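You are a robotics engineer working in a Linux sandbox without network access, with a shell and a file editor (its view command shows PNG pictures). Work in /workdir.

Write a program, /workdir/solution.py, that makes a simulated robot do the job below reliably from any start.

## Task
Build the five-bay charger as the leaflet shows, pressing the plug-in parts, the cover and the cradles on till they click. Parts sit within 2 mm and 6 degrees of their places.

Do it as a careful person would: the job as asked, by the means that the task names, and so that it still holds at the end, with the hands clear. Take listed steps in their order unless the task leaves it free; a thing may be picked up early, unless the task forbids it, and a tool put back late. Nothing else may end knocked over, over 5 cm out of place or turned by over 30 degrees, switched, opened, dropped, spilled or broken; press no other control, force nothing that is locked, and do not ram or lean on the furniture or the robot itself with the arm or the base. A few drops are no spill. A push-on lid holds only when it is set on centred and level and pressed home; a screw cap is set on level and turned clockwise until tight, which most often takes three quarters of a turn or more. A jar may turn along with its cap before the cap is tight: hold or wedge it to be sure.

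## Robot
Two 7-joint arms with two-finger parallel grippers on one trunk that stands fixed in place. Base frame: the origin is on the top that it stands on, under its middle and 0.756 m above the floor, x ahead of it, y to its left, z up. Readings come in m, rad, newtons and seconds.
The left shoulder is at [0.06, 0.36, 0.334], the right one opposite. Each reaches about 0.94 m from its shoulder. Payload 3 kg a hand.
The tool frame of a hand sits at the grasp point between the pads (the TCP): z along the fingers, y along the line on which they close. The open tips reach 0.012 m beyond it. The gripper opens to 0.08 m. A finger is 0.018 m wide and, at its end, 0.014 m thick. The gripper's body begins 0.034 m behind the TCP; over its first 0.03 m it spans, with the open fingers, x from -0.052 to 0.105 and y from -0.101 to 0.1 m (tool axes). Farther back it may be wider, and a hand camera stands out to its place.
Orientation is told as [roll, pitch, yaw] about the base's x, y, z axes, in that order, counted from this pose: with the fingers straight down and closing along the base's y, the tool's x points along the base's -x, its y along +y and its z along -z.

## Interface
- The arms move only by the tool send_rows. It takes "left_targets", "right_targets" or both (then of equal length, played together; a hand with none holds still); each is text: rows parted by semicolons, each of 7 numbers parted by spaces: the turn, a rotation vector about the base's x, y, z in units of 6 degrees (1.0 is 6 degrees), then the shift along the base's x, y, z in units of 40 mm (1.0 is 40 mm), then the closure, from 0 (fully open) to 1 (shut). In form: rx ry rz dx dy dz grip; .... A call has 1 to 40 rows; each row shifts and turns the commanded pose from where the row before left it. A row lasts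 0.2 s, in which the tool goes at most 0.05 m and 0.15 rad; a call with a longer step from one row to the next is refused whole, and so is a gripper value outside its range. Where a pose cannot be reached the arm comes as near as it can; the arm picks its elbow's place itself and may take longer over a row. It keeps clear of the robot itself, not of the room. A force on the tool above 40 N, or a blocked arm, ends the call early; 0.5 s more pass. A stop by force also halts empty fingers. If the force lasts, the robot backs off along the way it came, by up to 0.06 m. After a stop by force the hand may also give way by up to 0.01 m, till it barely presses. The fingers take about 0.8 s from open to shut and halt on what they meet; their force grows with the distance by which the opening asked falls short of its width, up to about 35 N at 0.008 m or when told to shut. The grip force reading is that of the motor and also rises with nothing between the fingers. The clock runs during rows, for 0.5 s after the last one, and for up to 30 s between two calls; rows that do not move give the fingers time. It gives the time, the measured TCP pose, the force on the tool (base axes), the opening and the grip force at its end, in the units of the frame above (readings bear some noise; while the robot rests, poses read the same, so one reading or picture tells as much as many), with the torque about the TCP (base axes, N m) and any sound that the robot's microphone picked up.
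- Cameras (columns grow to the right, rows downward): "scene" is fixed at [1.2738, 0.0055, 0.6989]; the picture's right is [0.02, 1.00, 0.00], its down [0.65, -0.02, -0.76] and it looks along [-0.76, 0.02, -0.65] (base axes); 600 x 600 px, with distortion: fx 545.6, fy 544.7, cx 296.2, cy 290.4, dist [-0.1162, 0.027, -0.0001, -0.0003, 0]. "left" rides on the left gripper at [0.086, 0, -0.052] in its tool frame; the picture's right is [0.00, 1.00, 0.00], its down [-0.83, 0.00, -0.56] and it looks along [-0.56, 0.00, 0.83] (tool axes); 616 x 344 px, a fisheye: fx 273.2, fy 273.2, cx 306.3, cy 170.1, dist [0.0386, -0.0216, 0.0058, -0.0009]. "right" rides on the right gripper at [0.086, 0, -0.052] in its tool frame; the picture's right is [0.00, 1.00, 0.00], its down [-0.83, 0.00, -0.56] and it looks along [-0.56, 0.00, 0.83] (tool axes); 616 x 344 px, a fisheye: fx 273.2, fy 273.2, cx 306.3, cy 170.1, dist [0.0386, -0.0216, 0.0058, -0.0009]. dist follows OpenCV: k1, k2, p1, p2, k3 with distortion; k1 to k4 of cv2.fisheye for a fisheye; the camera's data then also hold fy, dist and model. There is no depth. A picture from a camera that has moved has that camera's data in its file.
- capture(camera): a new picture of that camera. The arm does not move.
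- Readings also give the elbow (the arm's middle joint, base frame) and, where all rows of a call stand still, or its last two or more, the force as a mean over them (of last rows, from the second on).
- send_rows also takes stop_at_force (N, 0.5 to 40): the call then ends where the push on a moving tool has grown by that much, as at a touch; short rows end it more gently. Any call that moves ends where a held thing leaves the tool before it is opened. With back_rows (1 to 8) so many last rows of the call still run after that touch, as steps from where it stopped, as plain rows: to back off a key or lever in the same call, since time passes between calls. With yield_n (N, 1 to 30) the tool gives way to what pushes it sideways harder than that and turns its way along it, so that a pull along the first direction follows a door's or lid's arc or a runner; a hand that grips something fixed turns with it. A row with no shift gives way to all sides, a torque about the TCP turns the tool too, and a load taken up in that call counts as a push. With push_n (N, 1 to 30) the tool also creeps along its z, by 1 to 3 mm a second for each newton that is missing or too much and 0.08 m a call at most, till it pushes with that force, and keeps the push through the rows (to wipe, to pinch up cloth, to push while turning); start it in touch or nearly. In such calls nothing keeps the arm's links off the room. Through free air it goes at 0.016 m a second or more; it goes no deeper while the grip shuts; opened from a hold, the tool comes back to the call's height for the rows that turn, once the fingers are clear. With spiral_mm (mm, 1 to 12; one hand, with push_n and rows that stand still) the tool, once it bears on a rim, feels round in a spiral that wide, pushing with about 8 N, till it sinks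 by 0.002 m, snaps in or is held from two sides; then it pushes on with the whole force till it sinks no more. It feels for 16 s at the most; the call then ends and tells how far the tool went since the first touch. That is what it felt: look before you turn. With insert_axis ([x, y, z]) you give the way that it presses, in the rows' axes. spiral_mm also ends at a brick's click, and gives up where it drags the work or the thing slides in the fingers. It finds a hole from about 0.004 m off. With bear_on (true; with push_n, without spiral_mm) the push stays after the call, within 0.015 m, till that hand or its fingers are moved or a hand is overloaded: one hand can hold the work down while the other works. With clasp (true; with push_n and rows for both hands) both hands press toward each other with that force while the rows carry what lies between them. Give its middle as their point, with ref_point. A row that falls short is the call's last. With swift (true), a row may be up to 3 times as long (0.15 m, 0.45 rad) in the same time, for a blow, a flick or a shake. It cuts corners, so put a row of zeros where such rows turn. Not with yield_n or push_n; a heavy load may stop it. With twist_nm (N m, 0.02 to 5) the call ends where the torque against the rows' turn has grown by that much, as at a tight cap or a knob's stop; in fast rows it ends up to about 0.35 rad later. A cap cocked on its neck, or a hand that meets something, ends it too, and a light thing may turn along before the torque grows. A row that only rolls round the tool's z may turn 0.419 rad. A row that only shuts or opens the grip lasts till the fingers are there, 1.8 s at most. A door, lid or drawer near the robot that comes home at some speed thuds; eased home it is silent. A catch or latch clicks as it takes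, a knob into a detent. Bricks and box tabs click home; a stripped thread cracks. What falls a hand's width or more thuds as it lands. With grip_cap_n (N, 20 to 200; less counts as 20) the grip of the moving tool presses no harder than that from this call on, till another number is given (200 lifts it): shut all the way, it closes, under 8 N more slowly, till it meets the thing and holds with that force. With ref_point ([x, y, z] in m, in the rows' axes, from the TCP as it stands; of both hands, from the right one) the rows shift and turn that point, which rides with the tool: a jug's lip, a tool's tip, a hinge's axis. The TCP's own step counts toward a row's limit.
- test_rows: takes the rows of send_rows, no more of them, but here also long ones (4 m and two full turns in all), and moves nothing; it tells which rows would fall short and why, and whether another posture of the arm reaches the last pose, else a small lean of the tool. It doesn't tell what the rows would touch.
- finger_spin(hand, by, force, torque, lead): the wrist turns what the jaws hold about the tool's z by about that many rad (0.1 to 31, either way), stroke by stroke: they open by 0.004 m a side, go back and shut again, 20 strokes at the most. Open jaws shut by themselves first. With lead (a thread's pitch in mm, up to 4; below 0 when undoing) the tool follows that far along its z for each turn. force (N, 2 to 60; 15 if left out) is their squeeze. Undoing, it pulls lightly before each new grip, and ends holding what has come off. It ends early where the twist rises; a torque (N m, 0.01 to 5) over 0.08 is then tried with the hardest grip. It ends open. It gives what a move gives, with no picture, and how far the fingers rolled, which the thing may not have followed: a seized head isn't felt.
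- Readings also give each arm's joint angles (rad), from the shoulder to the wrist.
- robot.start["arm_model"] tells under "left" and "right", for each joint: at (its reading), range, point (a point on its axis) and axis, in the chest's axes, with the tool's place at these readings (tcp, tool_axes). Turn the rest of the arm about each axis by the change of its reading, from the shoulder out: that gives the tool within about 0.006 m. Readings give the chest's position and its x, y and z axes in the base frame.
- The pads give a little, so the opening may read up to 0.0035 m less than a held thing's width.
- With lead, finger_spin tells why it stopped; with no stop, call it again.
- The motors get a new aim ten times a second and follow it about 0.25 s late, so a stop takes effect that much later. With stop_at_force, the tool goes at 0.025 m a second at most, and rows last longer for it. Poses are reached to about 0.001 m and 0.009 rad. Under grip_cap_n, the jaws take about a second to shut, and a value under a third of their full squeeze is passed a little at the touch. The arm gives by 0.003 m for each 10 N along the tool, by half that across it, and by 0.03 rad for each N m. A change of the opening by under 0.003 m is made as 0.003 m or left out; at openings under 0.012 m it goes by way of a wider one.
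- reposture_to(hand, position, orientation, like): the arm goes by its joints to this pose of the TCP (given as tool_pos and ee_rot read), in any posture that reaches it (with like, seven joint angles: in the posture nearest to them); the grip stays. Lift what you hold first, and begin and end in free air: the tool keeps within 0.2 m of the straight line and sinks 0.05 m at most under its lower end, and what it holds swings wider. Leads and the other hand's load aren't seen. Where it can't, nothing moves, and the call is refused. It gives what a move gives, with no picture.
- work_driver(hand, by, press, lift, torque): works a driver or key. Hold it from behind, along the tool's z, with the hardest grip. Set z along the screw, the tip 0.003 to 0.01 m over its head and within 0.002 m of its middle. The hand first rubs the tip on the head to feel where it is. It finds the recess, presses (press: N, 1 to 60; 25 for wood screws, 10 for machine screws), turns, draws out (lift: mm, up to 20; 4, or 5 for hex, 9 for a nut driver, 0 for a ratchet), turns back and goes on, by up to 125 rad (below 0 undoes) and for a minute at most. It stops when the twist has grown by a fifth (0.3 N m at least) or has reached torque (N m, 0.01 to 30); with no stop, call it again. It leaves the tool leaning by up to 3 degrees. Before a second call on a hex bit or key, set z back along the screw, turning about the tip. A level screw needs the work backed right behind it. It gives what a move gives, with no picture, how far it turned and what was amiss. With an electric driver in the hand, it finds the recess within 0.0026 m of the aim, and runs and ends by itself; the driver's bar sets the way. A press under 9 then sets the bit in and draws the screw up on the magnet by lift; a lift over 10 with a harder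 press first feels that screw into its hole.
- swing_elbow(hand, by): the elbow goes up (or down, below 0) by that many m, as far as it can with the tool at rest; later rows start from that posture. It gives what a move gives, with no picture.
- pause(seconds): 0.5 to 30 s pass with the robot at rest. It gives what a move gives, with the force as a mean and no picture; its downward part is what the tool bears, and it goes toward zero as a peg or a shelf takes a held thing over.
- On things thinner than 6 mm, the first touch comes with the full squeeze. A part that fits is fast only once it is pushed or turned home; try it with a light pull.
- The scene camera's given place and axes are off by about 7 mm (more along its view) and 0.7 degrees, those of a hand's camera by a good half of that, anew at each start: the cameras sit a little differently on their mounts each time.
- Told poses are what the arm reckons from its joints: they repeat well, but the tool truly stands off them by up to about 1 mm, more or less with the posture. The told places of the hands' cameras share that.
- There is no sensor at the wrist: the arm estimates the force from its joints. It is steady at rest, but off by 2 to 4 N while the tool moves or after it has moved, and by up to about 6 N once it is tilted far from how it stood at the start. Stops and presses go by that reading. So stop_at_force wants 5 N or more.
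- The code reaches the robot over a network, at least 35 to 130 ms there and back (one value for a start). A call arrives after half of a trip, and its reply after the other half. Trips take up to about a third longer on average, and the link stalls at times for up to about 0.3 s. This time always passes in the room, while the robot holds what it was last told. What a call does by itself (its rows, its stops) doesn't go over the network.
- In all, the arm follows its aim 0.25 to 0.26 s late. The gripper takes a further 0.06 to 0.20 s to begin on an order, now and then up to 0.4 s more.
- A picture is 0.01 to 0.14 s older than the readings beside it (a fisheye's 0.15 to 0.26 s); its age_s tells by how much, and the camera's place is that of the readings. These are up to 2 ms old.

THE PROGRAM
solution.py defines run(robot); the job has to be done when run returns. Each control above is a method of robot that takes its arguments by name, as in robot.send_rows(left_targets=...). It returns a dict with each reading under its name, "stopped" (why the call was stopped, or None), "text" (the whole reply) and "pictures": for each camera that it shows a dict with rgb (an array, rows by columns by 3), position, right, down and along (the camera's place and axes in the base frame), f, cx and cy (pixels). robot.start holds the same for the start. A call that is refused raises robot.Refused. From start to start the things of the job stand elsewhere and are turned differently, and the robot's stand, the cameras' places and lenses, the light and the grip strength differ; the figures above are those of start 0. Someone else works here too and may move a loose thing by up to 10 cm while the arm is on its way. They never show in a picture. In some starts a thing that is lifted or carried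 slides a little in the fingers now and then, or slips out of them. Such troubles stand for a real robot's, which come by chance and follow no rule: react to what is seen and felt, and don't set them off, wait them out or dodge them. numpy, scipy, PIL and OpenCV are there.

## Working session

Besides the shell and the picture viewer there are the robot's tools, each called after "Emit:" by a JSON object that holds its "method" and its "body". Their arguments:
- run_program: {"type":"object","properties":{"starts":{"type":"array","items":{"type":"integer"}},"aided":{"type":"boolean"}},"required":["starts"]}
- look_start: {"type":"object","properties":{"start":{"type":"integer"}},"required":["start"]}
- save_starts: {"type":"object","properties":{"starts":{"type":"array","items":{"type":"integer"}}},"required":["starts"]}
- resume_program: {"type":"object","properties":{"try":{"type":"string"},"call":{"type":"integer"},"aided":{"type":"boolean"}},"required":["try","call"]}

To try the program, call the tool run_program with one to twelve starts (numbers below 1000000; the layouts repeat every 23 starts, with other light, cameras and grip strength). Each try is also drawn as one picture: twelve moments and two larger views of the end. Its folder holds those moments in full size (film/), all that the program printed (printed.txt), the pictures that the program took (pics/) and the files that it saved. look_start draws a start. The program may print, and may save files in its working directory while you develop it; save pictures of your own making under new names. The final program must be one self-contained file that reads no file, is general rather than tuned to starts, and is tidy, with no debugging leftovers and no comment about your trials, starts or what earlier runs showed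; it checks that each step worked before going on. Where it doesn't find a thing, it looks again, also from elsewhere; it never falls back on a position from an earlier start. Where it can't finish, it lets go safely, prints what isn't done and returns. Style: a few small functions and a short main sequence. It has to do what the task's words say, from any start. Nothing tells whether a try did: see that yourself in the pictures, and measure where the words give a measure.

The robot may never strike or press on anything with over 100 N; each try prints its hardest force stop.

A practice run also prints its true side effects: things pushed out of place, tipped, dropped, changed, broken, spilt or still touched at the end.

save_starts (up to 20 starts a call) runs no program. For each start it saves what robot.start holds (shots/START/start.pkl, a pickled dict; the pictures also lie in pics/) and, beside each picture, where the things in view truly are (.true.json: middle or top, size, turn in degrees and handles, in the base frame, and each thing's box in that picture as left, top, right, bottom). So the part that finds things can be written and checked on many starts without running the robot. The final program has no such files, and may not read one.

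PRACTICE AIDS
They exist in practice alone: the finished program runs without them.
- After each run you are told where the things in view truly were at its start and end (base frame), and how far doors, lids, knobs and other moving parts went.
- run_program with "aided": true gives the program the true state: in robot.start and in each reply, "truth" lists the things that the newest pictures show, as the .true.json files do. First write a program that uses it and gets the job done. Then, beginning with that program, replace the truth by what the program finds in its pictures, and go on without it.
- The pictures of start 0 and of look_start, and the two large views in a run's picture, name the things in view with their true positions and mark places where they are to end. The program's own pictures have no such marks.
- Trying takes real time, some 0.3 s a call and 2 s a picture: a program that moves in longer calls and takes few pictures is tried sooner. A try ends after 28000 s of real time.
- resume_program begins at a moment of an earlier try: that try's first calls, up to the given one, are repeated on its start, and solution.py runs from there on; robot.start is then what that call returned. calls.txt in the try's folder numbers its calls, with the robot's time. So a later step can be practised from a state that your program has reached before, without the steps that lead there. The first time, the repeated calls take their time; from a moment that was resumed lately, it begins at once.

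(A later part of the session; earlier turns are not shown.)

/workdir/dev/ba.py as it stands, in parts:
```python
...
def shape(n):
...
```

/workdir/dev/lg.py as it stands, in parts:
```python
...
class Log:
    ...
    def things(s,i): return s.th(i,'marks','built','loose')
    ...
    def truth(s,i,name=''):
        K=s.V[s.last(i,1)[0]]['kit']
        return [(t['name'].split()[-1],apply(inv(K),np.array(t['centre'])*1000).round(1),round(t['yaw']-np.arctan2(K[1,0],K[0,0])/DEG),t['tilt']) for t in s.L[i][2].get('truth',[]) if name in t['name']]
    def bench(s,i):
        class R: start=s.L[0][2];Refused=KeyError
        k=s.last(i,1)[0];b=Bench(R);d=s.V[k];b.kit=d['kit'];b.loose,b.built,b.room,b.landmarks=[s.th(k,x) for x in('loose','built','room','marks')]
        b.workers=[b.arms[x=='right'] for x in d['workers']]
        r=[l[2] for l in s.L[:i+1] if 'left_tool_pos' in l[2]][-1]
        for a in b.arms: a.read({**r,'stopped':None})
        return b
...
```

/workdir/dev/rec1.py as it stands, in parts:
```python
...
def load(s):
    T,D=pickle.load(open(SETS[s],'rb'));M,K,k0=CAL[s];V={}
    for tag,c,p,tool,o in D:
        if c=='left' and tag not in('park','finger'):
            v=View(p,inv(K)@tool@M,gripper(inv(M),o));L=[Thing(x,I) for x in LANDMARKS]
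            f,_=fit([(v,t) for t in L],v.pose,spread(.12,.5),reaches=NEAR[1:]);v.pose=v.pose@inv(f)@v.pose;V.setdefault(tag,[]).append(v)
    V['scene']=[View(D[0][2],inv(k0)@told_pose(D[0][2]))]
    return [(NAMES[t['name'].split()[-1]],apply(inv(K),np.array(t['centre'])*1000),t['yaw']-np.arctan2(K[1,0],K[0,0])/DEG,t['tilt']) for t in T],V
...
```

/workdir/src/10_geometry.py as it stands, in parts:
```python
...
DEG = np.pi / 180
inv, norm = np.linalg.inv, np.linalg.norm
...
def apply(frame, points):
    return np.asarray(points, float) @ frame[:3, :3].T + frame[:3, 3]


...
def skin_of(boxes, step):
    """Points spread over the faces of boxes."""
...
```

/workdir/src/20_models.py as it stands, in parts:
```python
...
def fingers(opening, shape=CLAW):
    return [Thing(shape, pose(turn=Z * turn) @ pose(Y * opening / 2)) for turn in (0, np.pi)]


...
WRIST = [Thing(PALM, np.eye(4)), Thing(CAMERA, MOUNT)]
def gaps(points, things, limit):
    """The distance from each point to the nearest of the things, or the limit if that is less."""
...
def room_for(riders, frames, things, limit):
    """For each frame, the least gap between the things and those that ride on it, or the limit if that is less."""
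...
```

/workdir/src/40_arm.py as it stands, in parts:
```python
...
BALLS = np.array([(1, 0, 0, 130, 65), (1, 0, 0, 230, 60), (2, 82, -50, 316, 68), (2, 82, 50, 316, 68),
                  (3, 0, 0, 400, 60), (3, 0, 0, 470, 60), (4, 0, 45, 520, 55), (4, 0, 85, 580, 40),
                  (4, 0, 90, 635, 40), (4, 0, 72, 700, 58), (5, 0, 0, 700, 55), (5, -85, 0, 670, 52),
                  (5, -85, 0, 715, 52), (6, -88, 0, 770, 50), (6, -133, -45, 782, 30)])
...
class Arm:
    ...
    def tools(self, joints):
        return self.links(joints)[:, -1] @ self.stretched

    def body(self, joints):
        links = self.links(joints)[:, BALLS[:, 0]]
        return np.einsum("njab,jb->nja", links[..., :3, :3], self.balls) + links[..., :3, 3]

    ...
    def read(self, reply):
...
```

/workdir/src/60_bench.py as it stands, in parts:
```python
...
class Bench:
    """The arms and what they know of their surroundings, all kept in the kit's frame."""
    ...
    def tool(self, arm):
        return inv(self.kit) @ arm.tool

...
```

View /workdir/runs/016_start3/film.png

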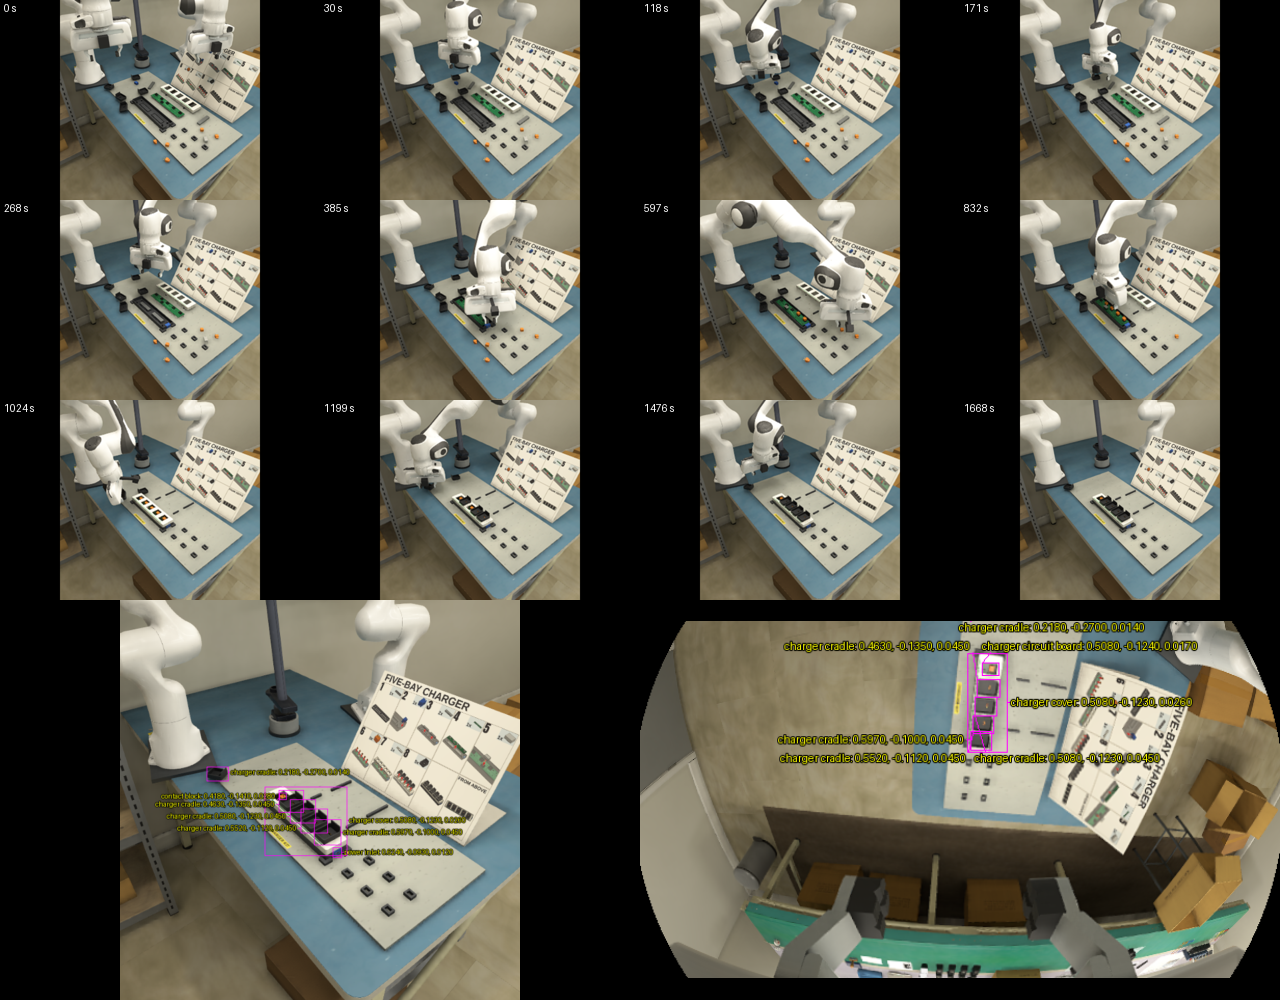

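```bash
cd /workdir; cat > dev/q2.py <<'E'
exec(open('/workdir/dev/lg.py').read())
np.set_printoptions(suppress=True,precision=2,linewidth=200)
hp=np.concatenate([apply(t.pose,skin_of(t.shape.boxes,20)) for t in WRIST+fingers(60)])
rows=[]
for d in sorted(glob.glob('runs/01[3-6]_*')):
    try: L=Log(d.split('/')[1])
    except Exception as e: continue
    class R: start=L.L[0][2];Refused=KeyError
    b=Bench(R)
    for i,(n,k,r) in enumerate(L.L):
        if n=='reposture_to':
            a=b.arms[k['hand']=='right'];o=b.arms[k['hand']!='right'];j=np.array(k['like'])[None]
            P=apply(a.tools(j)[0],hp);B=a.body(j)[0]
            f=lambda c:(norm(P[:,:2]-c[:2],axis=1).min(),(norm(B[:,:2]-c[:2],axis=1)-BALLS[:,4])[6:].min())
            rows.append((d[5:],i,k['hand'],'refused' in r,*f(a.pivots[0]),*f(o.pivots[0]),*f(np.zeros(3)),j[0],r.get('refused','')[:40]))
    del L
pickle.dump(rows,open('v/ref.pkl','wb'))
for r in rows:
    if r[3]: print(r[:3],np.array(r[4:10]).round(),r[10],r[11])
A=np.array([r[4:10] for r in rows if not r[3]]);print(len(A),np.sort(A,0)[:8].round())
E
python3 dev/q2.py | cut -c1-200 | awk 'NR<200' | grep -v "016_start3', [789]" | tail -60
```

```text
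('015_start14', 369, 'left') [619. 453. 851. 824. 713. 616.] [-0.43  0.99  0.69  1.62  0.75  0.28  1.35] it found no way there; nothing moved
('015_start14', 433, 'left') [510. 368. 818. 680. 637. 477.] [ 0.34  0.62 -0.25  1.88 -0.51  0.83 -0.99] it found no way there; nothing moved
('015_start14', 535, 'left') [623. 462. 916. 874. 758. 653.] [-0.47  0.97  0.59  1.55  0.79  0.45  1.28] it found no way there; nothing moved
('015_start7', 260, 'left') [632. 454. 825. 795. 701. 601.] [-0.39  1.06  0.76  1.59  0.62  0.17  1.47] it found no way there; nothing moved
('015_start7', 316, 'left') [601. 474. 552. 473. 518. 399.] [ 0.67  1.02 -0.06  1.08 -0.15  1.71 -3.43] it found no way there; nothing moved
('015_start7', 386, 'left') [628. 461. 887. 851. 740. 637.] [-0.45  1.02  0.66  1.56  0.75  0.33  1.34] it found no way there; nothing moved
('015_start7', 466, 'left') [629. 461. 886. 849. 739. 636.] [-0.44  1.02  0.66  1.56  0.74  0.33  1.35] it found no way there; nothing moved
('016_start15', 373, 'left') [633. 468. 916. 870. 764. 653.] [-0.43  1.01  0.56  1.49  0.76  0.48  1.31] it found no way there; nothing moved
('016_start15', 511, 'left') [633. 469. 916. 871. 764. 654.] [-0.43  1.01  0.57  1.48  0.77  0.48  1.3 ] it found no way there; nothing moved
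('016_start15', 553, 'left') [627. 460. 849. 822. 717. 618.] [-0.39  1.02  0.67  1.57  0.74  0.31  1.34] it found no way there; nothing moved
('016_start17', 329, 'right') [303. 276. 603. 621. 382. 386.] [ 0.16  0.19  0.18  2.58  1.2   0.72 -2.56] it found no way there; nothing moved
('016_start17', 498, 'left') [567. 433. 630. 601. 539. 456.] [0.46 0.69 0.08 1.81 1.84 0.15 1.04] it found no way there; nothing moved
('016_start17', 499, 'left') [653. 471. 724. 602. 676. 477.] [ 0.46  0.93 -0.03  1.49  0.85  0.14 -0.86] it found no way there; nothing moved
('016_start17', 502, 'left') [567. 433. 630. 601. 539. 456.] [0.46 0.69 0.08 1.81 1.84 0.15 1.04] it found no way there; nothing moved
('016_start3', 241, 'left') [674. 450. 654. 519. 633. 408.] [ 0.72  0.99 -0.28  1.35 -0.34  0.49  1.14] it found no way there; nothing moved
('016_start3', 551, 'right') [446. 329. 397. 371. 325. 238.] [ 0.81  0.49 -0.    2.22 -0.    0.43  0.55] it found no way there; nothing moved
('016_start3', 697, 'left') [546. 386.  77. 133. 235. 138.] [ 0.85  0.81  0.51  1.78 -0.58  0.7   0.84] it found no way there; nothing moved
('016_start3', 699, 'left') [546. 386.  77. 133. 235. 138.] [ 0.85  0.81  0.51  1.78 -0.58  0.7   0.84] it found no way there; nothing moved
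('016_start3', 1004, 'left') [572. 379.  75.  97. 293. 134.] [ 0.81  0.74  0.56  1.79 -0.55  0.77 -2.21] it found no way there; nothing moved
('016_start3', 1006, 'left') [572. 379.  75.  97. 293. 134.] [ 0.81  0.74  0.56  1.79 -0.55  0.77 -2.21] it found no way there; nothing moved
('016_start3', 1008, 'left') [572. 379.  75.  97. 293. 134.] [ 0.81  0.74  0.56  1.79 -0.55  0.77 -2.21] it found no way there; nothing moved
('016_start3', 1010, 'left') [572. 379.  75.  97. 293. 134.] [ 0.81  0.74  0.56  1.79 -0.55  0.77 -2.21] it found no way there; nothing moved
('016_start3', 1012, 'left') [572. 379.  75.  97. 293. 134.] [ 0.81  0.74  0.56  1.79 -0.55  0.77 -2.21] it found no way there; nothing moved
('016_start3', 1014, 'left') [572. 387.  75.  97. 293. 139.] [ 0.84  0.82  0.52  1.77 -0.59  0.71 -2.18] it found no way there; nothing moved
('016_start3', 1028, 'left') [557. 357.  70.  97. 279. 119.] [ 0.78  0.71  0.58  1.88 -0.82  0.64 -1.98] it found no way there; nothing moved
('016_start3', 1030, 'left') [557. 357.  70.  97. 279. 119.] [ 0.78  0.71  0.58  1.88 -0.82  0.64 -1.98] it found no way there; nothing moved
('016_start3', 1032, 'left') [557. 357.  70.  97. 279. 119.] [ 0.78  0.71  0.58  1.88 -0.82  0.64 -1.98] it found no way there; nothing moved
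('016_start3', 1034, 'left') [557. 357.  70.  97. 279. 119.] [ 0.78  0.71  0.58  1.88 -0.82  0.64 -1.98] it found no way there; nothing moved
('016_start3', 1035, 'left') [546. 364.  86.  91. 283. 125.] [ 0.79  0.72  0.57  1.86 -0.76  0.66 -1.77] it found no way there; nothing moved
('016_start3', 1037, 'left') [557. 357.  70.  97. 279. 119.] [ 0.78  0.71  0.58  1.88 -0.82  0.64 -1.98] it found no way there; nothing moved
('016_start3', 1039, 'left') [557. 366.  70.  97. 279. 125.] [ 0.82  0.79  0.52  1.85 -0.88  0.59 -1.94] it found no way there; nothing moved
4851 [[167.  81.  94.  94.  84.  59.]
 [168.  86. 101.  95.  84.  77.]
 [170.  97. 101.  95.  85.  77.]
 [170.  97. 107. 101.  91.  79.]
 [179.  97. 108. 102.  92.  79.]
 [181.  97. 108. 102. 123.  80.]
 [198.  97. 109. 109. 124.  82.]
 [198.  97. 112. 109. 125.  83.]]
```

```bash
cd /workdir; cat > dev/q3.py <<'E'
exec(open('/workdir/dev/lg.py').read())
np.set_printoptions(suppress=True,precision=2,linewidth=200)
for run,calls in (('016_start17',(526,527,528,529)),('016_start9',(400,402,403,404,483,484,485,486))):
    L=Log(run)
    for i in calls:
        b=L.bench(i);a=b.arms[0];n,k,r=L.L[i]
        body=apply(inv(b.kit),a.body(a.joints[None]))
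        print(run,i,n,a.joints,np.round(k.get('like',[]),2),b.tool(a)[:3,3])
        print('   leaf',(gaps(body,b.room[:1],200)-BALLS[:,4]).round()[0],'pole',(gaps(body,b.room[3:],200)-BALLS[:,4]).min().round())
        print('   local',apply(inv(b.room[0].pose),body[0,3:10]).round().tolist())
    print(b.room[0].pose, L.truth(0,'leaflet') if 0 else [t for t in L.L[0][2]['truth'] if 'leaf' in t['name'] or 'card' in t['name']], apply(b.kit,b.room[0].middle))
    del L
E
python3 dev/q3.py
```

```text
016_start17 526 send_rows [0.12 1.16 0.24 1.07 0.52 1.44 0.84] [] [206.15 143.6   47.89]
   leaf [126. 140.  88.  78.  91.  54.  84. 138. 155. 142.  91. 148. 141. 118.  97.] pole 132.0
   local [[-18.0, 434.0, 68.0], [110.0, 436.0, 73.0], [157.0, 384.0, 81.0], [187.0, 351.0, 131.0], [225.0, 310.0, 177.0], [261.0, 270.0, 188.0], [305.0, 221.0, 177.0]]
016_start17 527 reposture_to [0.1  1.07 0.24 1.12 0.53 1.46 0.86] [0.11 1.07 0.24 1.12 0.52 1.46 0.86] [206.07 143.31  88.19]
   leaf [134. 140. 112. 104. 120.  84. 109. 156. 160. 142. 104. 148. 148. 132. 106.] pole 132.0
   local [[-22.0, 458.0, 76.0], [105.0, 463.0, 84.0], [153.0, 413.0, 93.0], [184.0, 382.0, 144.0], [221.0, 343.0, 192.0], [258.0, 303.0, 204.0], [304.0, 255.0, 195.0]]
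016_start17 528 reposture_to [0.34 1.38 0.15 0.47 0.19 1.68 0.7 ] [ 0.35  1.04  0.25  1.24  0.34  0.56 -1.14] [224.01 103.36  78.39]
   leaf [ 86.  77.  -4.  17.  73.  82. 140. 160. 160. 142. 145. 148. 148. 150. 170.] pole 132.0
   local [[-53.0, 339.0, 77.0], [65.0, 376.0, 112.0], [119.0, 340.0, 137.0], [135.0, 309.0, 195.0], [161.0, 272.0, 251.0], [201.0, 243.0, 276.0], [260.0, 212.0, 285.0]]
016_start17 529 send_rows [0.32 1.29 0.17 0.58 0.17 1.66 0.7 ] [] [223.72 103.43  97.69]
   leaf [ 96.  96.  21.  40.  95.  99. 145. 160. 160. 142. 145. 148. 148. 150. 170.] pole 132.0
   local [[-51.0, 366.0, 89.0], [68.0, 399.0, 122.0], [122.0, 362.0, 148.0], [137.0, 329.0, 205.0], [163.0, 292.0, 261.0], [202.0, 262.0, 285.0], [260.0, 229.0, 293.0]]
[[  1.     0.01  -0.01 -35.79]
 [ -0.01   0.5   -0.87 249.49]
 [ -0.01   0.87   0.5  -10.16]
 [  0.     0.     0.     1.  ]] [] [401.68 181.21 120.86]
016_start9 400 reposture_to [ 0.59  1.28 -0.64  1.28 -0.29 -0.03 -2.  ] [ 0.6   1.28 -0.64  1.28 -0.23 -0.03 -2.06] [253.63 -85.45  40.91]
   leaf [ 49. 104. 129. 131. 140. 140. 145. 160. 160. 142. 145. 148. 148. 150. 170.] pole 132.0
   local [[-164.0, 273.0, 199.0], [-61.0, 248.0, 272.0], [-12.0, 199.0, 267.0], [-9.0, 133.0, 253.0], [5.0, 64.0, 240.0], [40.0, 21.0, 235.0], [98.0, -13.0, 234.0]]
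016_start9 402 send_rows [ 0.58  1.34 -0.65  1.23 -0.29 -0.04 -1.99] [] [253.05 -84.57  16.24]
   leaf [ 40.  93. 116. 118. 140. 140. 145. 160. 160. 142. 145. 148. 148. 150. 170.] pole 132.0
   local [[-160.0, 257.0, 186.0], [-59.0, 230.0, 260.0], [-9.0, 180.0, 254.0], [-6.0, 115.0, 239.0], [8.0, 45.0, 225.0], [43.0, 3.0, 219.0], [101.0, -31.0, 219.0]]
016_start9 403 send_rows [ 0.58  1.34 -0.65  1.23 -0.29 -0.04 -1.99] [] [253.31 -83.89  16.24]
   leaf [ 40.  93. 116. 118. 140. 140. 145. 160. 160. 142. 145. 148. 148. 150. 170.] pole 132.0
   local [[-160.0, 257.0, 186.0], [-59.0, 230.0, 260.0], [-9.0, 180.0, 254.0], [-6.0, 115.0, 239.0], [8.0, 45.0, 224.0], [43.0, 3.0, 219.0], [102.0, -31.0, 218.0]]
016_start9 404 send_rows [ 0.58  1.26 -0.63  1.29 -0.32 -0.03 -2.  ] [] [253.41 -83.59  45.14]
   leaf [ 51. 106. 130. 132. 140. 140. 145. 160. 160. 142. 145. 148. 148. 150. 170.] pole 132.0
   local [[-163.0, 278.0, 201.0], [-60.0, 254.0, 272.0], [-11.0, 204.0, 267.0], [-7.0, 139.0, 253.0], [7.0, 69.0, 239.0], [42.0, 27.0, 234.0], [100.0, -7.0, 234.0]]
016_start9 483 send_rows [-0.22  0.91  0.12  1.4   0.16  1.31 -2.72] [] [209.74 179.41  46.17]
   leaf [108. 140. 132. 132. 140. 133. 145. 160. 160. 142. 136. 148. 148. 141. 170.] pole 132.0
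   local [[-34.0, 457.0, 154.0], [93.0, 451.0, 168.0], [137.0, 396.0, 170.0], [150.0, 345.0, 211.0], [172.0, 287.0, 248.0], [205.0, 243.0, 255.0], [252.0, 197.0, 241.0]]
016_start9 484 reposture_to [-0.23  0.83  0.13  1.42  0.15  1.36 -2.71] [-0.23  0.84  0.12  1.41  0.16  1.36 -2.71] [208.73 180.4   84.87]
   leaf [116. 140. 132. 132. 140. 140. 145. 160. 160. 142. 145. 148. 148. 150. 170.] pole 132.0
   local [[-44.0, 479.0, 160.0], [84.0, 478.0, 176.0], [129.0, 425.0, 181.0], [144.0, 375.0, 224.0], [167.0, 319.0, 263.0], [201.0, 276.0, 271.0], [250.0, 232.0, 260.0]]
016_start9 485 reposture_to [-0.11  1.34  0.16  0.5   0.16  1.65  0.75] [-0.49  1.    0.56  1.48  0.77  0.48  1.31] [258.31  66.27  84.07]
   leaf [ 53.  67.  -5.  59. 107. 125. 145. 160. 160. 142. 145. 148. 148. 150. 170.] pole 132.0
   local [[-33.0, 318.0, 126.0], [84.0, 356.0, 159.0], [139.0, 320.0, 185.0], [155.0, 288.0, 242.0], [181.0, 251.0, 298.0], [221.0, 222.0, 322.0], [281.0, 191.0, 331.0]]
016_start9 486 send_rows [-0.11  1.29  0.16  0.56  0.16  1.64  0.75] [] [258.65  66.39 102.77]
   leaf [ 60.  79.  13.  69. 120. 135. 145. 160. 160. 142. 145. 148. 148. 150. 170.] pole 132.0
   local [[-32.0, 335.0, 133.0], [85.0, 372.0, 167.0], [139.0, 336.0, 193.0], [156.0, 304.0, 250.0], [182.0, 268.0, 306.0], [222.0, 239.0, 331.0], [281.0, 208.0, 339.0]]
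[[  1.    -0.01   0.03 -39.86]
 [  0.03   0.5   -0.86 253.25]
 [ -0.01   0.86   0.5   -9.71]
 [  0.     0.     0.     1.  ]] [] [397.6  372.25 127.08]
```

```bash
cd /workdir; cat > dev/q4.py <<'E'
exec(open('/workdir/dev/lg.py').read())
np.set_printoptions(suppress=True,precision=2,linewidth=200)
rows=[]
for d in sorted(glob.glob('runs/01[3-6]_*')):
    try: L=Log(d.split('/')[1])
    except Exception as e: continue
    class R: start=L.L[0][2];Refused=KeyError
    b=Bench(R);prev=L.L[0][2];pn='start'
    for i,(n,k,r) in enumerate(L.L):
        if n=='reposture_to':
            a=b.arms[k['hand']=='right'];j=np.array(k['like']);j0=np.array(prev[a.side+'_joint angles'])
            T=a.tools(np.linspace(j0,j,21));P=T[:,:3,3]
            sink=min(P[0,2],P[-1,2])-P[:,2].min();dev=norm(P-np.linspace(P[0],P[-1],21),axis=1).max()
            rows.append((d[5:],i,k['hand'],'refused' in r,sink,dev,r.get('clock',np.nan)-prev['clock'],pn,j-j0,norm(np.diff(P,axis=0),axis=1).sum(),min(P[0,2],P[-1,2]),r.get('text','')))
        if 'left_tool_pos' in r: prev=r
        pn=n if 'refused' not in r else 'ref'
    del L
pickle.dump(rows,open('v/ref2.pkl','wb'))
E
python3 dev/q4.py; cat > dev/q5.py <<'E'
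import pickle,numpy as np
np.set_printoptions(suppress=True,precision=2,linewidth=200)
rows=pickle.load(open('v/ref2.pkl','rb'))
for r in sorted(rows,key=lambda r:-r[4])[:70]:
    print(r[0],r[1],'REF' if r[3] else '   ','sink %.0f dev %.0f t %.1f'%r[4:7],r[7][:7],'dj %.2f'%abs(r[8]).max(),'len %.0f low %.0f'%r[9:11])
print([r[-1] for r in rows if r[0]=='016_start17' and r[1]==527][0][-400:])
E
python3 dev/q5.py
```

```text
015_start2 427     sink 42 dev 45 t 3.2 repostu dj 1.42 len 230 low 143
016_start15 635     sink 41 dev 70 t 3.4 repostu dj 1.71 len 549 low 136
015_start7 466 REF sink 41 dev 67 t nan repostu dj 4.78 len 193 low 86
016_start3 299     sink 39 dev 45 t 3.6 repostu dj 1.39 len 157 low 87
015_start7 260 REF sink 39 dev 60 t nan repostu dj 4.51 len 215 low 85
015_start15 326     sink 38 dev 70 t 3.7 repostu dj 1.49 len 282 low 86
016_start5 554     sink 38 dev 47 t 3.4 repostu dj 1.60 len 209 low 88
016_start15 317     sink 38 dev 70 t 3.7 repostu dj 1.48 len 281 low 87
015_start5 474     sink 38 dev 46 t 3.4 repostu dj 1.59 len 208 low 88
015_start14 201     sink 36 dev 54 t 3.8 repostu dj 2.25 len 383 low 93
015_start5 203     sink 34 dev 83 t 3.8 repostu dj 1.35 len 304 low 129
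016_start15 613     sink 34 dev 89 t 3.9 repostu dj 2.27 len 644 low 133
013_start17 371     sink 32 dev 36 t 4.3 repostu dj 1.78 len 316 low 86
015_start14 369 REF sink 32 dev 60 t nan repostu dj 4.52 len 214 low 92
016_start1 524     sink 31 dev 53 t 2.4 repostu dj 1.18 len 127 low 85
016_start13 431     sink 30 dev 59 t 7.5 repostu dj 4.30 len 190 low 88
016_start13 513     sink 30 dev 59 t 7.5 repostu dj 4.30 len 190 low 89
016_start13 355     sink 29 dev 59 t 7.5 repostu dj 4.31 len 191 low 88
013_start0 405     sink 29 dev 33 t 3.4 repostu dj 1.64 len 202 low 89
015_start8 437     sink 29 dev 31 t 3.3 repostu dj 1.66 len 170 low 93
015_start8 495     sink 29 dev 32 t 3.3 repostu dj 1.67 len 194 low 93
015_start7 386 REF sink 27 dev 53 t nan repostu dj 4.36 len 164 low 86
016_start15 264     sink 26 dev 47 t 6.7 repostu dj 4.43 len 281 low 139
015_start5 396     sink 26 dev 59 t 7.6 repostu dj 4.31 len 201 low 89
015_start15 271     sink 26 dev 47 t 6.8 repostu dj 4.42 len 279 low 139
015_start7 271     sink 26 dev 38 t 6.5 repostu dj 4.19 len 106 low 101
016_start4 481     sink 26 dev 38 t 2.0 repostu dj 0.90 len 104 low 88
015_start5 196     sink 25 dev 77 t 6.5 repostu dj 4.21 len 180 low 76
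016_start5 263     sink 24 dev 35 t 2.1 repostu dj 0.97 len 93 low 103
016_start15 373 REF sink 24 dev 49 t nan repostu dj 4.41 len 164 low 86
016_start13 299     sink 24 dev 38 t 6.8 repostu dj 4.40 len 192 low 89
015_start14 257     sink 24 dev 100 t 4.0 repostu dj 2.18 len 265 low 94
016_start9 510     sink 23 dev 51 t 7.3 repostu dj 3.99 len 200 low 92
015_start2 489     sink 23 dev 77 t 6.5 repostu dj 2.67 len 376 low 96
015_start14 535 REF sink 22 dev 54 t nan repostu dj 4.35 len 191 low 92
015_start14 433 REF sink 21 dev 45 t nan repostu dj 2.47 len 298 low 86
016_start9 519     sink 21 dev 42 t 2.1 repostu dj 0.87 len 95 low 106
016_start15 553 REF sink 21 dev 42 t nan repostu dj 4.06 len 197 low 85
015_start2 256     sink 21 dev 84 t 7.4 repostu dj 4.29 len 327 low 146
016_start1 469     sink 20 dev 23 t 4.0 repostu dj 1.74 len 58 low 88
016_start17 555     sink 20 dev 24 t 3.9 repostu dj 2.07 len 109 low 85
015_start7 520     sink 20 dev 41 t 7.0 repostu dj 4.62 len 105 low 82
016_start17 528     sink 18 dev 21 t 2.9 repostu dj 2.01 len 161 low 84
016_start17 539     sink 18 dev 25 t 2.1 send_ro dj 0.78 len 82 low 72
016_start1 254     sink 17 dev 47 t 2.2 repostu dj 1.06 len 115 low 85
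016_start15 644     sink 17 dev 33 t 2.7 repostu dj 1.43 len 82 low 100
016_start13 441     sink 17 dev 34 t 1.8 repostu dj 0.85 len 83 low 103
015_start2 521     sink 17 dev 39 t 3.8 repostu dj 2.26 len 228 low 109
013_start17 616     sink 17 dev 35 t 5.8 capture dj 3.41 len 445 low 160
015_start7 478     sink 16 dev 30 t 6.4 repostu dj 4.19 len 91 low 102
015_start7 437     sink 16 dev 44 t 6.8 repostu dj 4.44 len 106 low 82
013_start17 318     sink 16 dev 19 t 4.3 repostu dj 2.16 len 202 low 85
016_start13 364     sink 16 dev 34 t 2.0 repostu dj 0.87 len 81 low 103
015_start5 405     sink 16 dev 29 t 5.6 repostu dj 3.63 len 92 low 104
013_start17 527     sink 16 dev 35 t 5.7 capture dj 3.42 len 444 low 159
016_start13 522     sink 16 dev 33 t 1.9 repostu dj 0.85 len 81 low 105
015_start7 397     sink 16 dev 30 t 6.4 repostu dj 4.17 len 94 low 101
016_start15 511 REF sink 15 dev 36 t nan repostu dj 4.01 len 149 low 85
015_start5 337     sink 15 dev 25 t 3.1 repostu dj 1.66 len 83 low 89
016_start4 488     sink 15 dev 42 t 7.3 repostu dj 3.70 len 157 low 92
016_start5 479     sink 15 dev 28 t 5.7 repostu dj 3.64 len 91 low 103
016_start15 564     sink 15 dev 30 t 6.3 repostu dj 4.17 len 91 low 102
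016_start4 437     sink 15 dev 25 t 1.7 repostu dj 0.58 len 77 low 104
015_start14 380     sink 15 dev 32 t 6.4 repostu dj 4.15 len 96 low 106
016_start15 257     sink 15 dev 25 t 2.4 repostu dj 0.63 len 81 low 85
016_start1 317     sink 15 dev 101 t 6.6 repostu dj 3.88 len 565 low 90
015_start15 264     sink 15 dev 25 t 1.6 repostu dj 0.63 len 81 low 85
016_start5 238     sink 15 dev 29 t 2.9 send_ro dj 1.31 len 83 low 59
015_start7 545     sink 15 dev 23 t 2.1 repostu dj 0.97 len 80 low 86
016_start1 413     sink 15 dev 102 t 6.6 repostu dj 3.87 len 573 low 89
os: [0.4375, -0.2226, 0.6693]
right_ee_rot: [0.0, -0.004, 0.347]
right_ft_force: [1.8, -0.1, 0.2]
right_wrist_torque: [-0.01, 0.08, 0.17]
right_opening: 0.0161
right_grasp_force: 0.2
right_joint angles: [0.353, -0.302, -0.002, 1.501, -0.002, 1.939, 0.003]
right_elbow: [0.0459, -0.3649, 0.6599]
chest position: [0.0001, -0.0001, 0.3339]
chest axes: [[1.0, 0.0, 0.0], [0.0, 1.0, 0.0], [0.0, 0.0, 1.0]]
```

```bash
cd /workdir; cat > dev/q4.py <<'E'
exec(open('/workdir/dev/lg.py').read())
np.set_printoptions(suppress=True,precision=2,linewidth=200)
rows=[]
hp=np.concatenate([apply(t.pose,skin_of(t.shape.boxes,300)) for t in WRIST])
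for d in sorted(glob.glob('runs/01[3-6]_*')):
    try: L=Log(d.split('/')[1])
    except Exception as e: continue
    class R: start=L.L[0][2];Refused=KeyError
    b=Bench(R);prev=L.L[0][2];pn='start';bb=L.bench(max(L.V))
    for i,(n,k,r) in enumerate(L.L):
        if n=='reposture_to':
            a=b.arms[k['hand']=='right'];j=np.array(k['like']);j0=np.array(prev[a.side+'_joint angles'])
            J=np.linspace(j0,j,21);T=a.tools(J);P=T[:,:3,3]
            H=np.array([apply(t,hp) for t in T]);B=a.body(J)
            rows.append(dict(run=d[5:],i=i,side=k['hand'],ref='refused' in r,j0=j0,j=j,got=np.array(r.get(a.side+'_joint angles',j)),t=r.get('clock',np.nan)-prev['clock'],pn=pn,P=P,
              hz=H[...,2].min(1),bz=(B[...,2]-BALLS[:,4]).min(1),tilt=np.arccos(-T[:,2,2]*.99999)/DEG,op=prev[a.side+'_opening'],gf=prev[a.side+'_grasp_force'],
              leaf=np.minimum((gaps(apply(inv(bb.kit),B),bb.room[:1],300)-BALLS[:,4]).min(1),gaps(apply(inv(bb.kit),H),bb.room[:1],300).min(1))))
        if 'left_tool_pos' in r: prev=r
        pn=n if 'refused' not in r else 'ref'
    del L
pickle.dump(rows,open('v/ref2.pkl','wb'));print(a.limits)
E
python3 dev/q4.py; cat > dev/q5.py <<'E'
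import pickle,numpy as np
np.set_printoptions(suppress=True,precision=2,linewidth=200)
rows=pickle.load(open('v/ref2.pkl','rb'))
def show(r):
    e=lambda v:'%.0f/%.0f'%(v.min(),min(v[0],v[-1]))
    print(r['run'],r['i'],'REF' if r['ref'] else '   ','t %.1f'%r['t'],'dj %.2f'%abs(r['j']-r['j0']).max(),'err %.2f'%abs(r['got']-r['j']).max(),'z',e(r['P'][:,2]),'hand',e(r['hz']),'ball',e(r['bz']),'leaf',e(r['leaf']),'tilt %.0f'%r['tilt'].max(),r['gf'])
for r in rows:
    if (r['ref'] or abs(r['got']-r['j']).max()>.15) and not(r['run']=='016_start3' and r['i']>690): show(r)
print()
for r in sorted(rows,key=lambda r:r['hz'].min()-min(r['hz'][[0,-1]]))[:30]:
    if not r['ref']: show(r)
E
python3 dev/q5.py
```

```text
[[-2.86 -1.73 -2.86  0.1  -2.86 -0.58 -3.65]
 [ 2.86  1.73  2.86  3.04  2.86  3.12  2.08]]
013_start0 601     t 2.0 dj 0.27 err 0.16 z 156/156 hand 190/190 ball 243/243 leaf 123/123 tilt 0 0.1
013_start17 893     t 2.6 dj 1.29 err 0.17 z 395/395 hand 339/339 ball 393/393 leaf 232/232 tilt 63 0.1
015_start14 346     t 1.6 dj 0.80 err 0.35 z 49/49 hand 83/83 ball 136/136 leaf 79/79 tilt 0 36.4
015_start14 369 REF t nan dj 4.52 err 0.00 z 60/92 hand 33/83 ball 95/110 leaf 90/90 tilt 50 36.6
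015_start14 433 REF t nan dj 2.47 err 0.00 z 64/86 hand 75/87 ball 123/123 leaf 49/49 tilt 40 36.6
015_start14 535 REF t nan dj 4.35 err 0.00 z 71/92 hand 39/81 ball 98/108 leaf 82/97 tilt 50 36.6
015_start14 584     t 2.1 dj 0.27 err 0.18 z 159/159 hand 193/193 ball 246/246 leaf 113/113 tilt 0 0.1
015_start14 687     t 1.6 dj 1.98 err 1.54 z 93/93 hand 100/100 ball 171/171 leaf 126/126 tilt 21 36.8
015_start2 175     t 2.2 dj 0.29 err 0.17 z 168/168 hand 202/202 ball 255/255 leaf 125/125 tilt 0 0.0
015_start2 520     t 2.3 dj 0.86 err 0.70 z 69/69 hand 100/100 ball 154/154 leaf 44/44 tilt 10 30.5
015_start7 260 REF t nan dj 4.51 err 0.00 z 46/85 hand 17/75 ball 81/101 leaf 69/71 tilt 50 31.7
015_start7 316 REF t nan dj 2.76 err 0.00 z 91/91 hand 64/66 ball 107/107 leaf 81/81 tilt 59 31.8
015_start7 386 REF t nan dj 4.36 err 0.00 z 59/86 hand 27/75 ball 87/101 leaf 70/72 tilt 50 32.0
015_start7 466 REF t nan dj 4.78 err 0.00 z 45/86 hand 24/76 ball 87/102 leaf 86/87 tilt 50 32.1
015_start8 546     t 2.1 dj 0.33 err 0.21 z 160/160 hand 193/193 ball 247/247 leaf 127/127 tilt 0 0.1
016_start15 373 REF t nan dj 4.41 err 0.00 z 62/86 hand 32/76 ball 91/103 leaf 93/95 tilt 50 37.7
016_start15 432     t 2.4 dj 4.03 err 3.39 z 43/43 hand 66/71 ball 128/128 leaf 67/77 tilt 10 37.4
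016_start15 511 REF t nan dj 4.01 err 0.00 z 70/85 hand 32/74 ball 90/101 leaf 68/68 tilt 50 37.6
016_start15 512     t 3.1 dj 2.00 err 0.27 z 70/71 hand 37/37 ball 123/123 leaf 68/68 tilt 37 37.6
016_start15 553 REF t nan dj 4.06 err 0.00 z 64/85 hand 26/74 ball 86/101 leaf 67/67 tilt 50 38.1
016_start17 101     t 2.7 dj 0.82 err 0.21 z 63/63 hand 97/97 ball 150/150 leaf 68/68 tilt 1 0.0
016_start17 329 REF t nan dj 3.36 err 0.00 z 87/87 hand 44/70 ball 97/103 leaf 148/148 tilt 50 35.8
016_start17 498 REF t nan dj 3.82 err 0.00 z 78/78 hand 47/79 ball 106/109 leaf 42/59 tilt 40 35.8
016_start17 499 REF t nan dj 1.91 err 0.00 z 78/78 hand 54/68 ball 109/109 leaf 71/71 tilt 40 35.8
016_start17 502 REF t nan dj 1.92 err 0.00 z 78/78 hand 46/68 ball 106/114 leaf 42/59 tilt 40 35.7
016_start17 528     t 2.9 dj 2.01 err 1.84 z 66/84 hand 38/76 ball 95/103 leaf 54/54 tilt 50 35.8
016_start3 241 REF t nan dj 2.55 err 0.00 z 81/84 hand 40/74 ball 102/102 leaf 129/129 tilt 50 29.5
016_start3 551 REF t nan dj 1.51 err 0.00 z 52/52 hand 86/86 ball 139/139 leaf 27/27 tilt 1 0.1
016_start4 40     t 1.5 dj 0.27 err 0.15 z 186/186 hand 220/220 ball 273/273 leaf 99/99 tilt 0 0.1
016_start4 531     t 1.5 dj 0.33 err 0.21 z 161/161 hand 195/195 ball 248/248 leaf 120/120 tilt 0 0.0
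016_start9 485     t 5.7 dj 4.02 err 1.16 z 77/91 hand 42/81 ball 99/108 leaf 65/65 tilt 50 29.4

016_start9 510     t 7.3 dj 3.99 err 0.04 z 69/92 hand 29/81 ball 90/108 leaf 69/69 tilt 50 29.4
016_start4 488     t 7.3 dj 3.70 err 0.05 z 76/92 hand 31/82 ball 90/110 leaf 81/81 tilt 50 39.1
015_start7 271     t 6.5 dj 4.19 err 0.02 z 75/101 hand 40/90 ball 100/117 leaf 96/107 tilt 50 0.1
016_start13 355     t 7.5 dj 4.31 err 0.03 z 59/88 hand 28/78 ball 90/105 leaf 75/95 tilt 50 42.4
016_start13 431     t 7.5 dj 4.30 err 0.04 z 58/88 hand 28/77 ball 89/104 leaf 76/97 tilt 50 42.3
016_start13 513     t 7.5 dj 4.30 err 0.05 z 60/89 hand 29/78 ball 90/105 leaf 77/96 tilt 50 41.9
015_start5 396     t 7.6 dj 4.31 err 0.01 z 63/89 hand 32/78 ball 92/105 leaf 89/97 tilt 50 32.9
016_start15 635     t 3.4 dj 1.71 err 0.02 z 94/136 hand 81/125 ball 139/152 leaf 119/119 tilt 50 38.0
016_start5 554     t 3.4 dj 1.60 err 0.01 z 50/88 hand 35/79 ball 94/106 leaf 66/66 tilt 50 32.9
015_start5 474     t 3.4 dj 1.59 err 0.02 z 50/88 hand 35/79 ball 93/105 leaf 67/67 tilt 50 32.8
016_start1 469     t 4.0 dj 1.74 err 0.01 z 67/88 hand 36/79 ball 94/105 leaf 96/96 tilt 50 28.1
015_start2 427     t 3.2 dj 1.42 err 0.02 z 102/143 hand 91/134 ball 148/160 leaf 118/118 tilt 50 30.4
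015_start5 405     t 5.6 dj 3.63 err 0.02 z 88/104 hand 52/93 ball 109/121 leaf 94/94 tilt 50 0.2
015_start8 437     t 3.3 dj 1.66 err 0.03 z 64/93 hand 43/84 ball 101/111 leaf 84/84 tilt 50 37.9
016_start5 470     t 6.5 dj 3.64 err 0.01 z 77/89 hand 37/78 ball 95/105 leaf 47/47 tilt 50 32.8
015_start8 495     t 3.3 dj 1.67 err 0.03 z 64/93 hand 44/84 ball 101/111 leaf 59/59 tilt 50 38.3
015_start7 478     t 6.4 dj 4.19 err 0.01 z 85/102 hand 50/91 ball 107/118 leaf 101/101 tilt 50 0.1
015_start7 397     t 6.4 dj 4.17 err 0.01 z 85/101 hand 49/90 ball 106/117 leaf 101/101 tilt 50 0.0
016_start5 479     t 5.7 dj 3.64 err 0.04 z 88/103 hand 53/93 ball 110/121 leaf 94/94 tilt 49 0.1
015_start14 380     t 6.4 dj 4.15 err 0.03 z 91/106 hand 55/96 ball 112/123 leaf 91/91 tilt 49 0.0
016_start17 555     t 3.9 dj 2.07 err 0.02 z 65/85 hand 35/75 ball 92/102 leaf 53/53 tilt 50 36.1
016_start15 564     t 6.3 dj 4.17 err 0.03 z 86/102 hand 51/91 ball 108/118 leaf 99/99 tilt 50 0.1
```

```bash
cd /workdir; cat > dev/q6.py <<'E'
exec(open('/workdir/dev/lg.py').read())
np.set_printoptions(suppress=True,precision=0,linewidth=200)
rows=pickle.load(open('v/ref2.pkl','rb'));L=None;out=[]
for r in rows:
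    if abs(r['j']-r['j0']).max()<.8 or (r['run']=='016_start3' and r['i']>690) or r['hz'].min()>100: continue
    if L is None or not L.dir.endswith(r['run']): L=None;L=Log(r['run'])
    b=L.bench(r['i']);a=b.arms[r['side']=='right'];J=np.linspace(r['j0'],r['j'],41);T=inv(b.kit)@a.tools(J)
    th=b.things()
    if r['gf']>10: th=[t for t in th if norm((t.middle-T[0,:3,3])[:2])>25 or t not in b.loose]
    w=room_for(WRIST,T,th+b.room,80);f=room_for(fingers(r['op']*1000),T,th+b.room,80);l=(gaps(apply(inv(b.kit),a.body(J)),th+b.room,200)-BALLS[:,4]).min(1)
    out.append((w.min(),r['run'],r['i'],'REF' if r['ref'] else 'ALT' if abs(r['got']-r['j']).max()>1 else '   ',*[np.array([x[0],x.min(),x[-1]]) for x in (w,f,l)],r['gf']>10))
out.sort()
for n,o in enumerate(out):
    if n<45 or o[3].strip(): print(n,*o[1:])
E
python3 dev/q6.py
```

```text
0 013_start17 239     [80. 14. 14.] [80. 18. 18.] [10. 10. 89.] False
1 016_start17 236     [80. 15. 15.] [80. 17. 17.] [10. 10. 88.] False
2 015_start7 262     [24. 16. 59.] [18. 18. 51.] [92. 75. 82.] True
3 015_start7 260 REF [67. 16. 59.] [70. 18. 51.] [94. 75. 82.] True
4 016_start3 235     [72. 16. 30.] [38. 18. 21.] [118.  53.  53.] False
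5 013_start17 894     [80. 16. 16.] [80.  4.  4.] [63. 60. 73.] False
6 016_start5 137     [42. 17. 37.] [36. 18. 20.] [41. 41. 46.] False
7 016_start13 256     [51. 17. 61.] [48. 46. 55.] [84. 84. 89.] False
8 016_start17 330     [56. 18. 25.] [48. 46. 51.] [80. 73. 84.] True
9 015_start8 311     [18. 18. 80.] [34. 28. 52.] [ 95.  95. 132.] False
10 016_start17 329 REF [56. 18. 70.] [48. 42. 52.] [80. 70. 70.] True
11 016_start9 367     [64. 18. 67.] [66. 47. 57.] [88. 59. 59.] False
12 016_start1 413     [51. 18. 68.] [64. 17. 60.] [127.  73.  95.] True
13 015_start5 135     [41. 19. 40.] [36. 18. 20.] [42. 42. 51.] False
14 016_start1 317     [52. 19. 76.] [60. 21. 61.] [129.  84.  96.] True
15 016_start9 231     [67. 19. 19.] [24. 13. 20.] [91. 87. 87.] False
16 016_start9 374     [70. 19. 48.] [75. 31. 49.] [ 63.  63. 107.] True
17 016_start3 242     [54. 19. 22.] [58. 45. 46.] [ 63.  63. 113.] True
18 016_start3 241 REF [54. 20. 68.] [58. 45. 61.] [ 63.  63. 128.] True
19 015_start8 295     [65. 20. 40.] [65. 33. 51.] [104.  87. 101.] True
20 015_start5 354     [20. 20. 80.] [28. 25. 50.] [ 95.  95. 118.] False
21 013_start17 727     [80. 20. 20.] [80. 11. 11.] [ 10.  10. 109.] False
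22 015_start5 227     [73. 21. 67.] [72. 38. 55.] [66. 66. 92.] True
23 016_start13 299     [73. 21. 69.] [63. 19. 51.] [102.  88.  90.] True
24 016_start1 382     [53. 22. 44.] [29. 15. 15.] [82. 69. 69.] False
25 015_start14 371     [33. 22. 64.] [25. 25. 64.] [ 97.  85. 101.] True
26 016_start4 263     [57. 22. 47.] [62. 36. 52.] [ 95.  80. 102.] True
27 015_start5 297     [43. 22. 58.] [62. 43. 56.] [92. 92. 98.] False
28 015_start14 369 REF [76. 22. 64.] [70. 22. 64.] [ 90.  85. 101.] True
29 016_start3 243     [22. 22. 68.] [46. 46. 61.] [114. 114. 128.] True
30 016_start15 629     [74. 22. 26.] [40. 16. 16.] [65. 58. 62.] False
31 016_start13 263     [63. 22. 49.] [74. 37. 52.] [ 91.  88. 106.] True
32 016_start5 335     [43. 22. 59.] [62. 42. 56.] [92. 92. 97.] False
33 016_start5 342     [60. 23. 69.] [72. 37. 51.] [101.  82.  86.] True
34 015_start5 304     [60. 23. 67.] [72. 37. 50.] [103.  84.  85.] True
35 016_start17 781     [23. 23. 59.] [38. 19. 20.] [ 7.  7. 73.] True
36 015_start7 261     [67. 23. 23.] [70. 18. 18.] [94. 90. 90.] True
37 016_start1 271     [23. 23. 80.] [32. 27. 52.] [ 97.  97. 132.] False
38 016_start4 488     [75. 24. 76.] [71. 38. 61.] [83. 82. 96.] True
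39 013_start0 293     [79. 24. 70.] [73. 41. 52.] [ 91.  87. 103.] True
40 016_start17 323     [80. 24. 24.] [80. 14. 14.] [76. 39. 39.] False
41 016_start9 510     [62. 24. 58.] [73. 33. 51.] [115.  77.  84.] True
42 016_start17 607     [80. 24. 24.] [80. 18. 18.] [  9.   9. 112.] False
43 016_start13 431     [78. 24. 74.] [72. 32. 63.] [114.  86. 100.] True
44 015_start7 466 REF [72. 25. 76.] [71. 27. 64.] [110.  86.  86.] True
56 016_start3 551 REF [80. 26. 26.] [80. 16. 16.] [16. 16. 92.] False
61 016_start15 553 REF [62. 27. 57.] [72. 35. 63.] [109.  85.  87.] True
64 015_start7 386 REF [69. 27. 75.] [72. 36. 64.] [100.  85.  85.] True
98 016_start17 502 REF [68. 31. 54.] [72. 54. 55.] [112.  41.  58.] True
118 016_start17 498 REF [71. 32. 54.] [63. 54. 55.] [70. 40. 58.] True
127 016_start15 373 REF [79. 32. 76.] [73. 40. 64.] [ 94.  92. 100.] True
137 015_start14 535 REF [80. 33. 74.] [73. 40. 63.] [109.  91.  98.] True
138 016_start15 511 REF [64. 33. 75.] [71. 45. 64.] [108.  91.  99.] True
173 016_start9 485 ALT [58. 36. 75.] [70. 46. 64.] [116.  93.  96.] True
189 016_start17 528 ALT [50. 38. 67.] [73. 37. 62.] [84. 84. 94.] True
200 015_start7 316 REF [57. 39. 67.] [57. 45. 49.] [ 82.  82. 130.] True
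378 016_start17 499 REF [71. 53. 67.] [63. 60. 72.] [ 70.  70. 110.] True
389 016_start15 432 ALT [63. 53. 62.] [31. 24. 30.] [ 76.  76. 123.] True
485 015_start14 433 REF [71. 59. 70.] [63. 30. 57.] [ 48.  48. 125.] True
640 015_start14 687 ALT [80. 80. 80.] [74. 45. 45.] [ 72.  72. 132.] True
```

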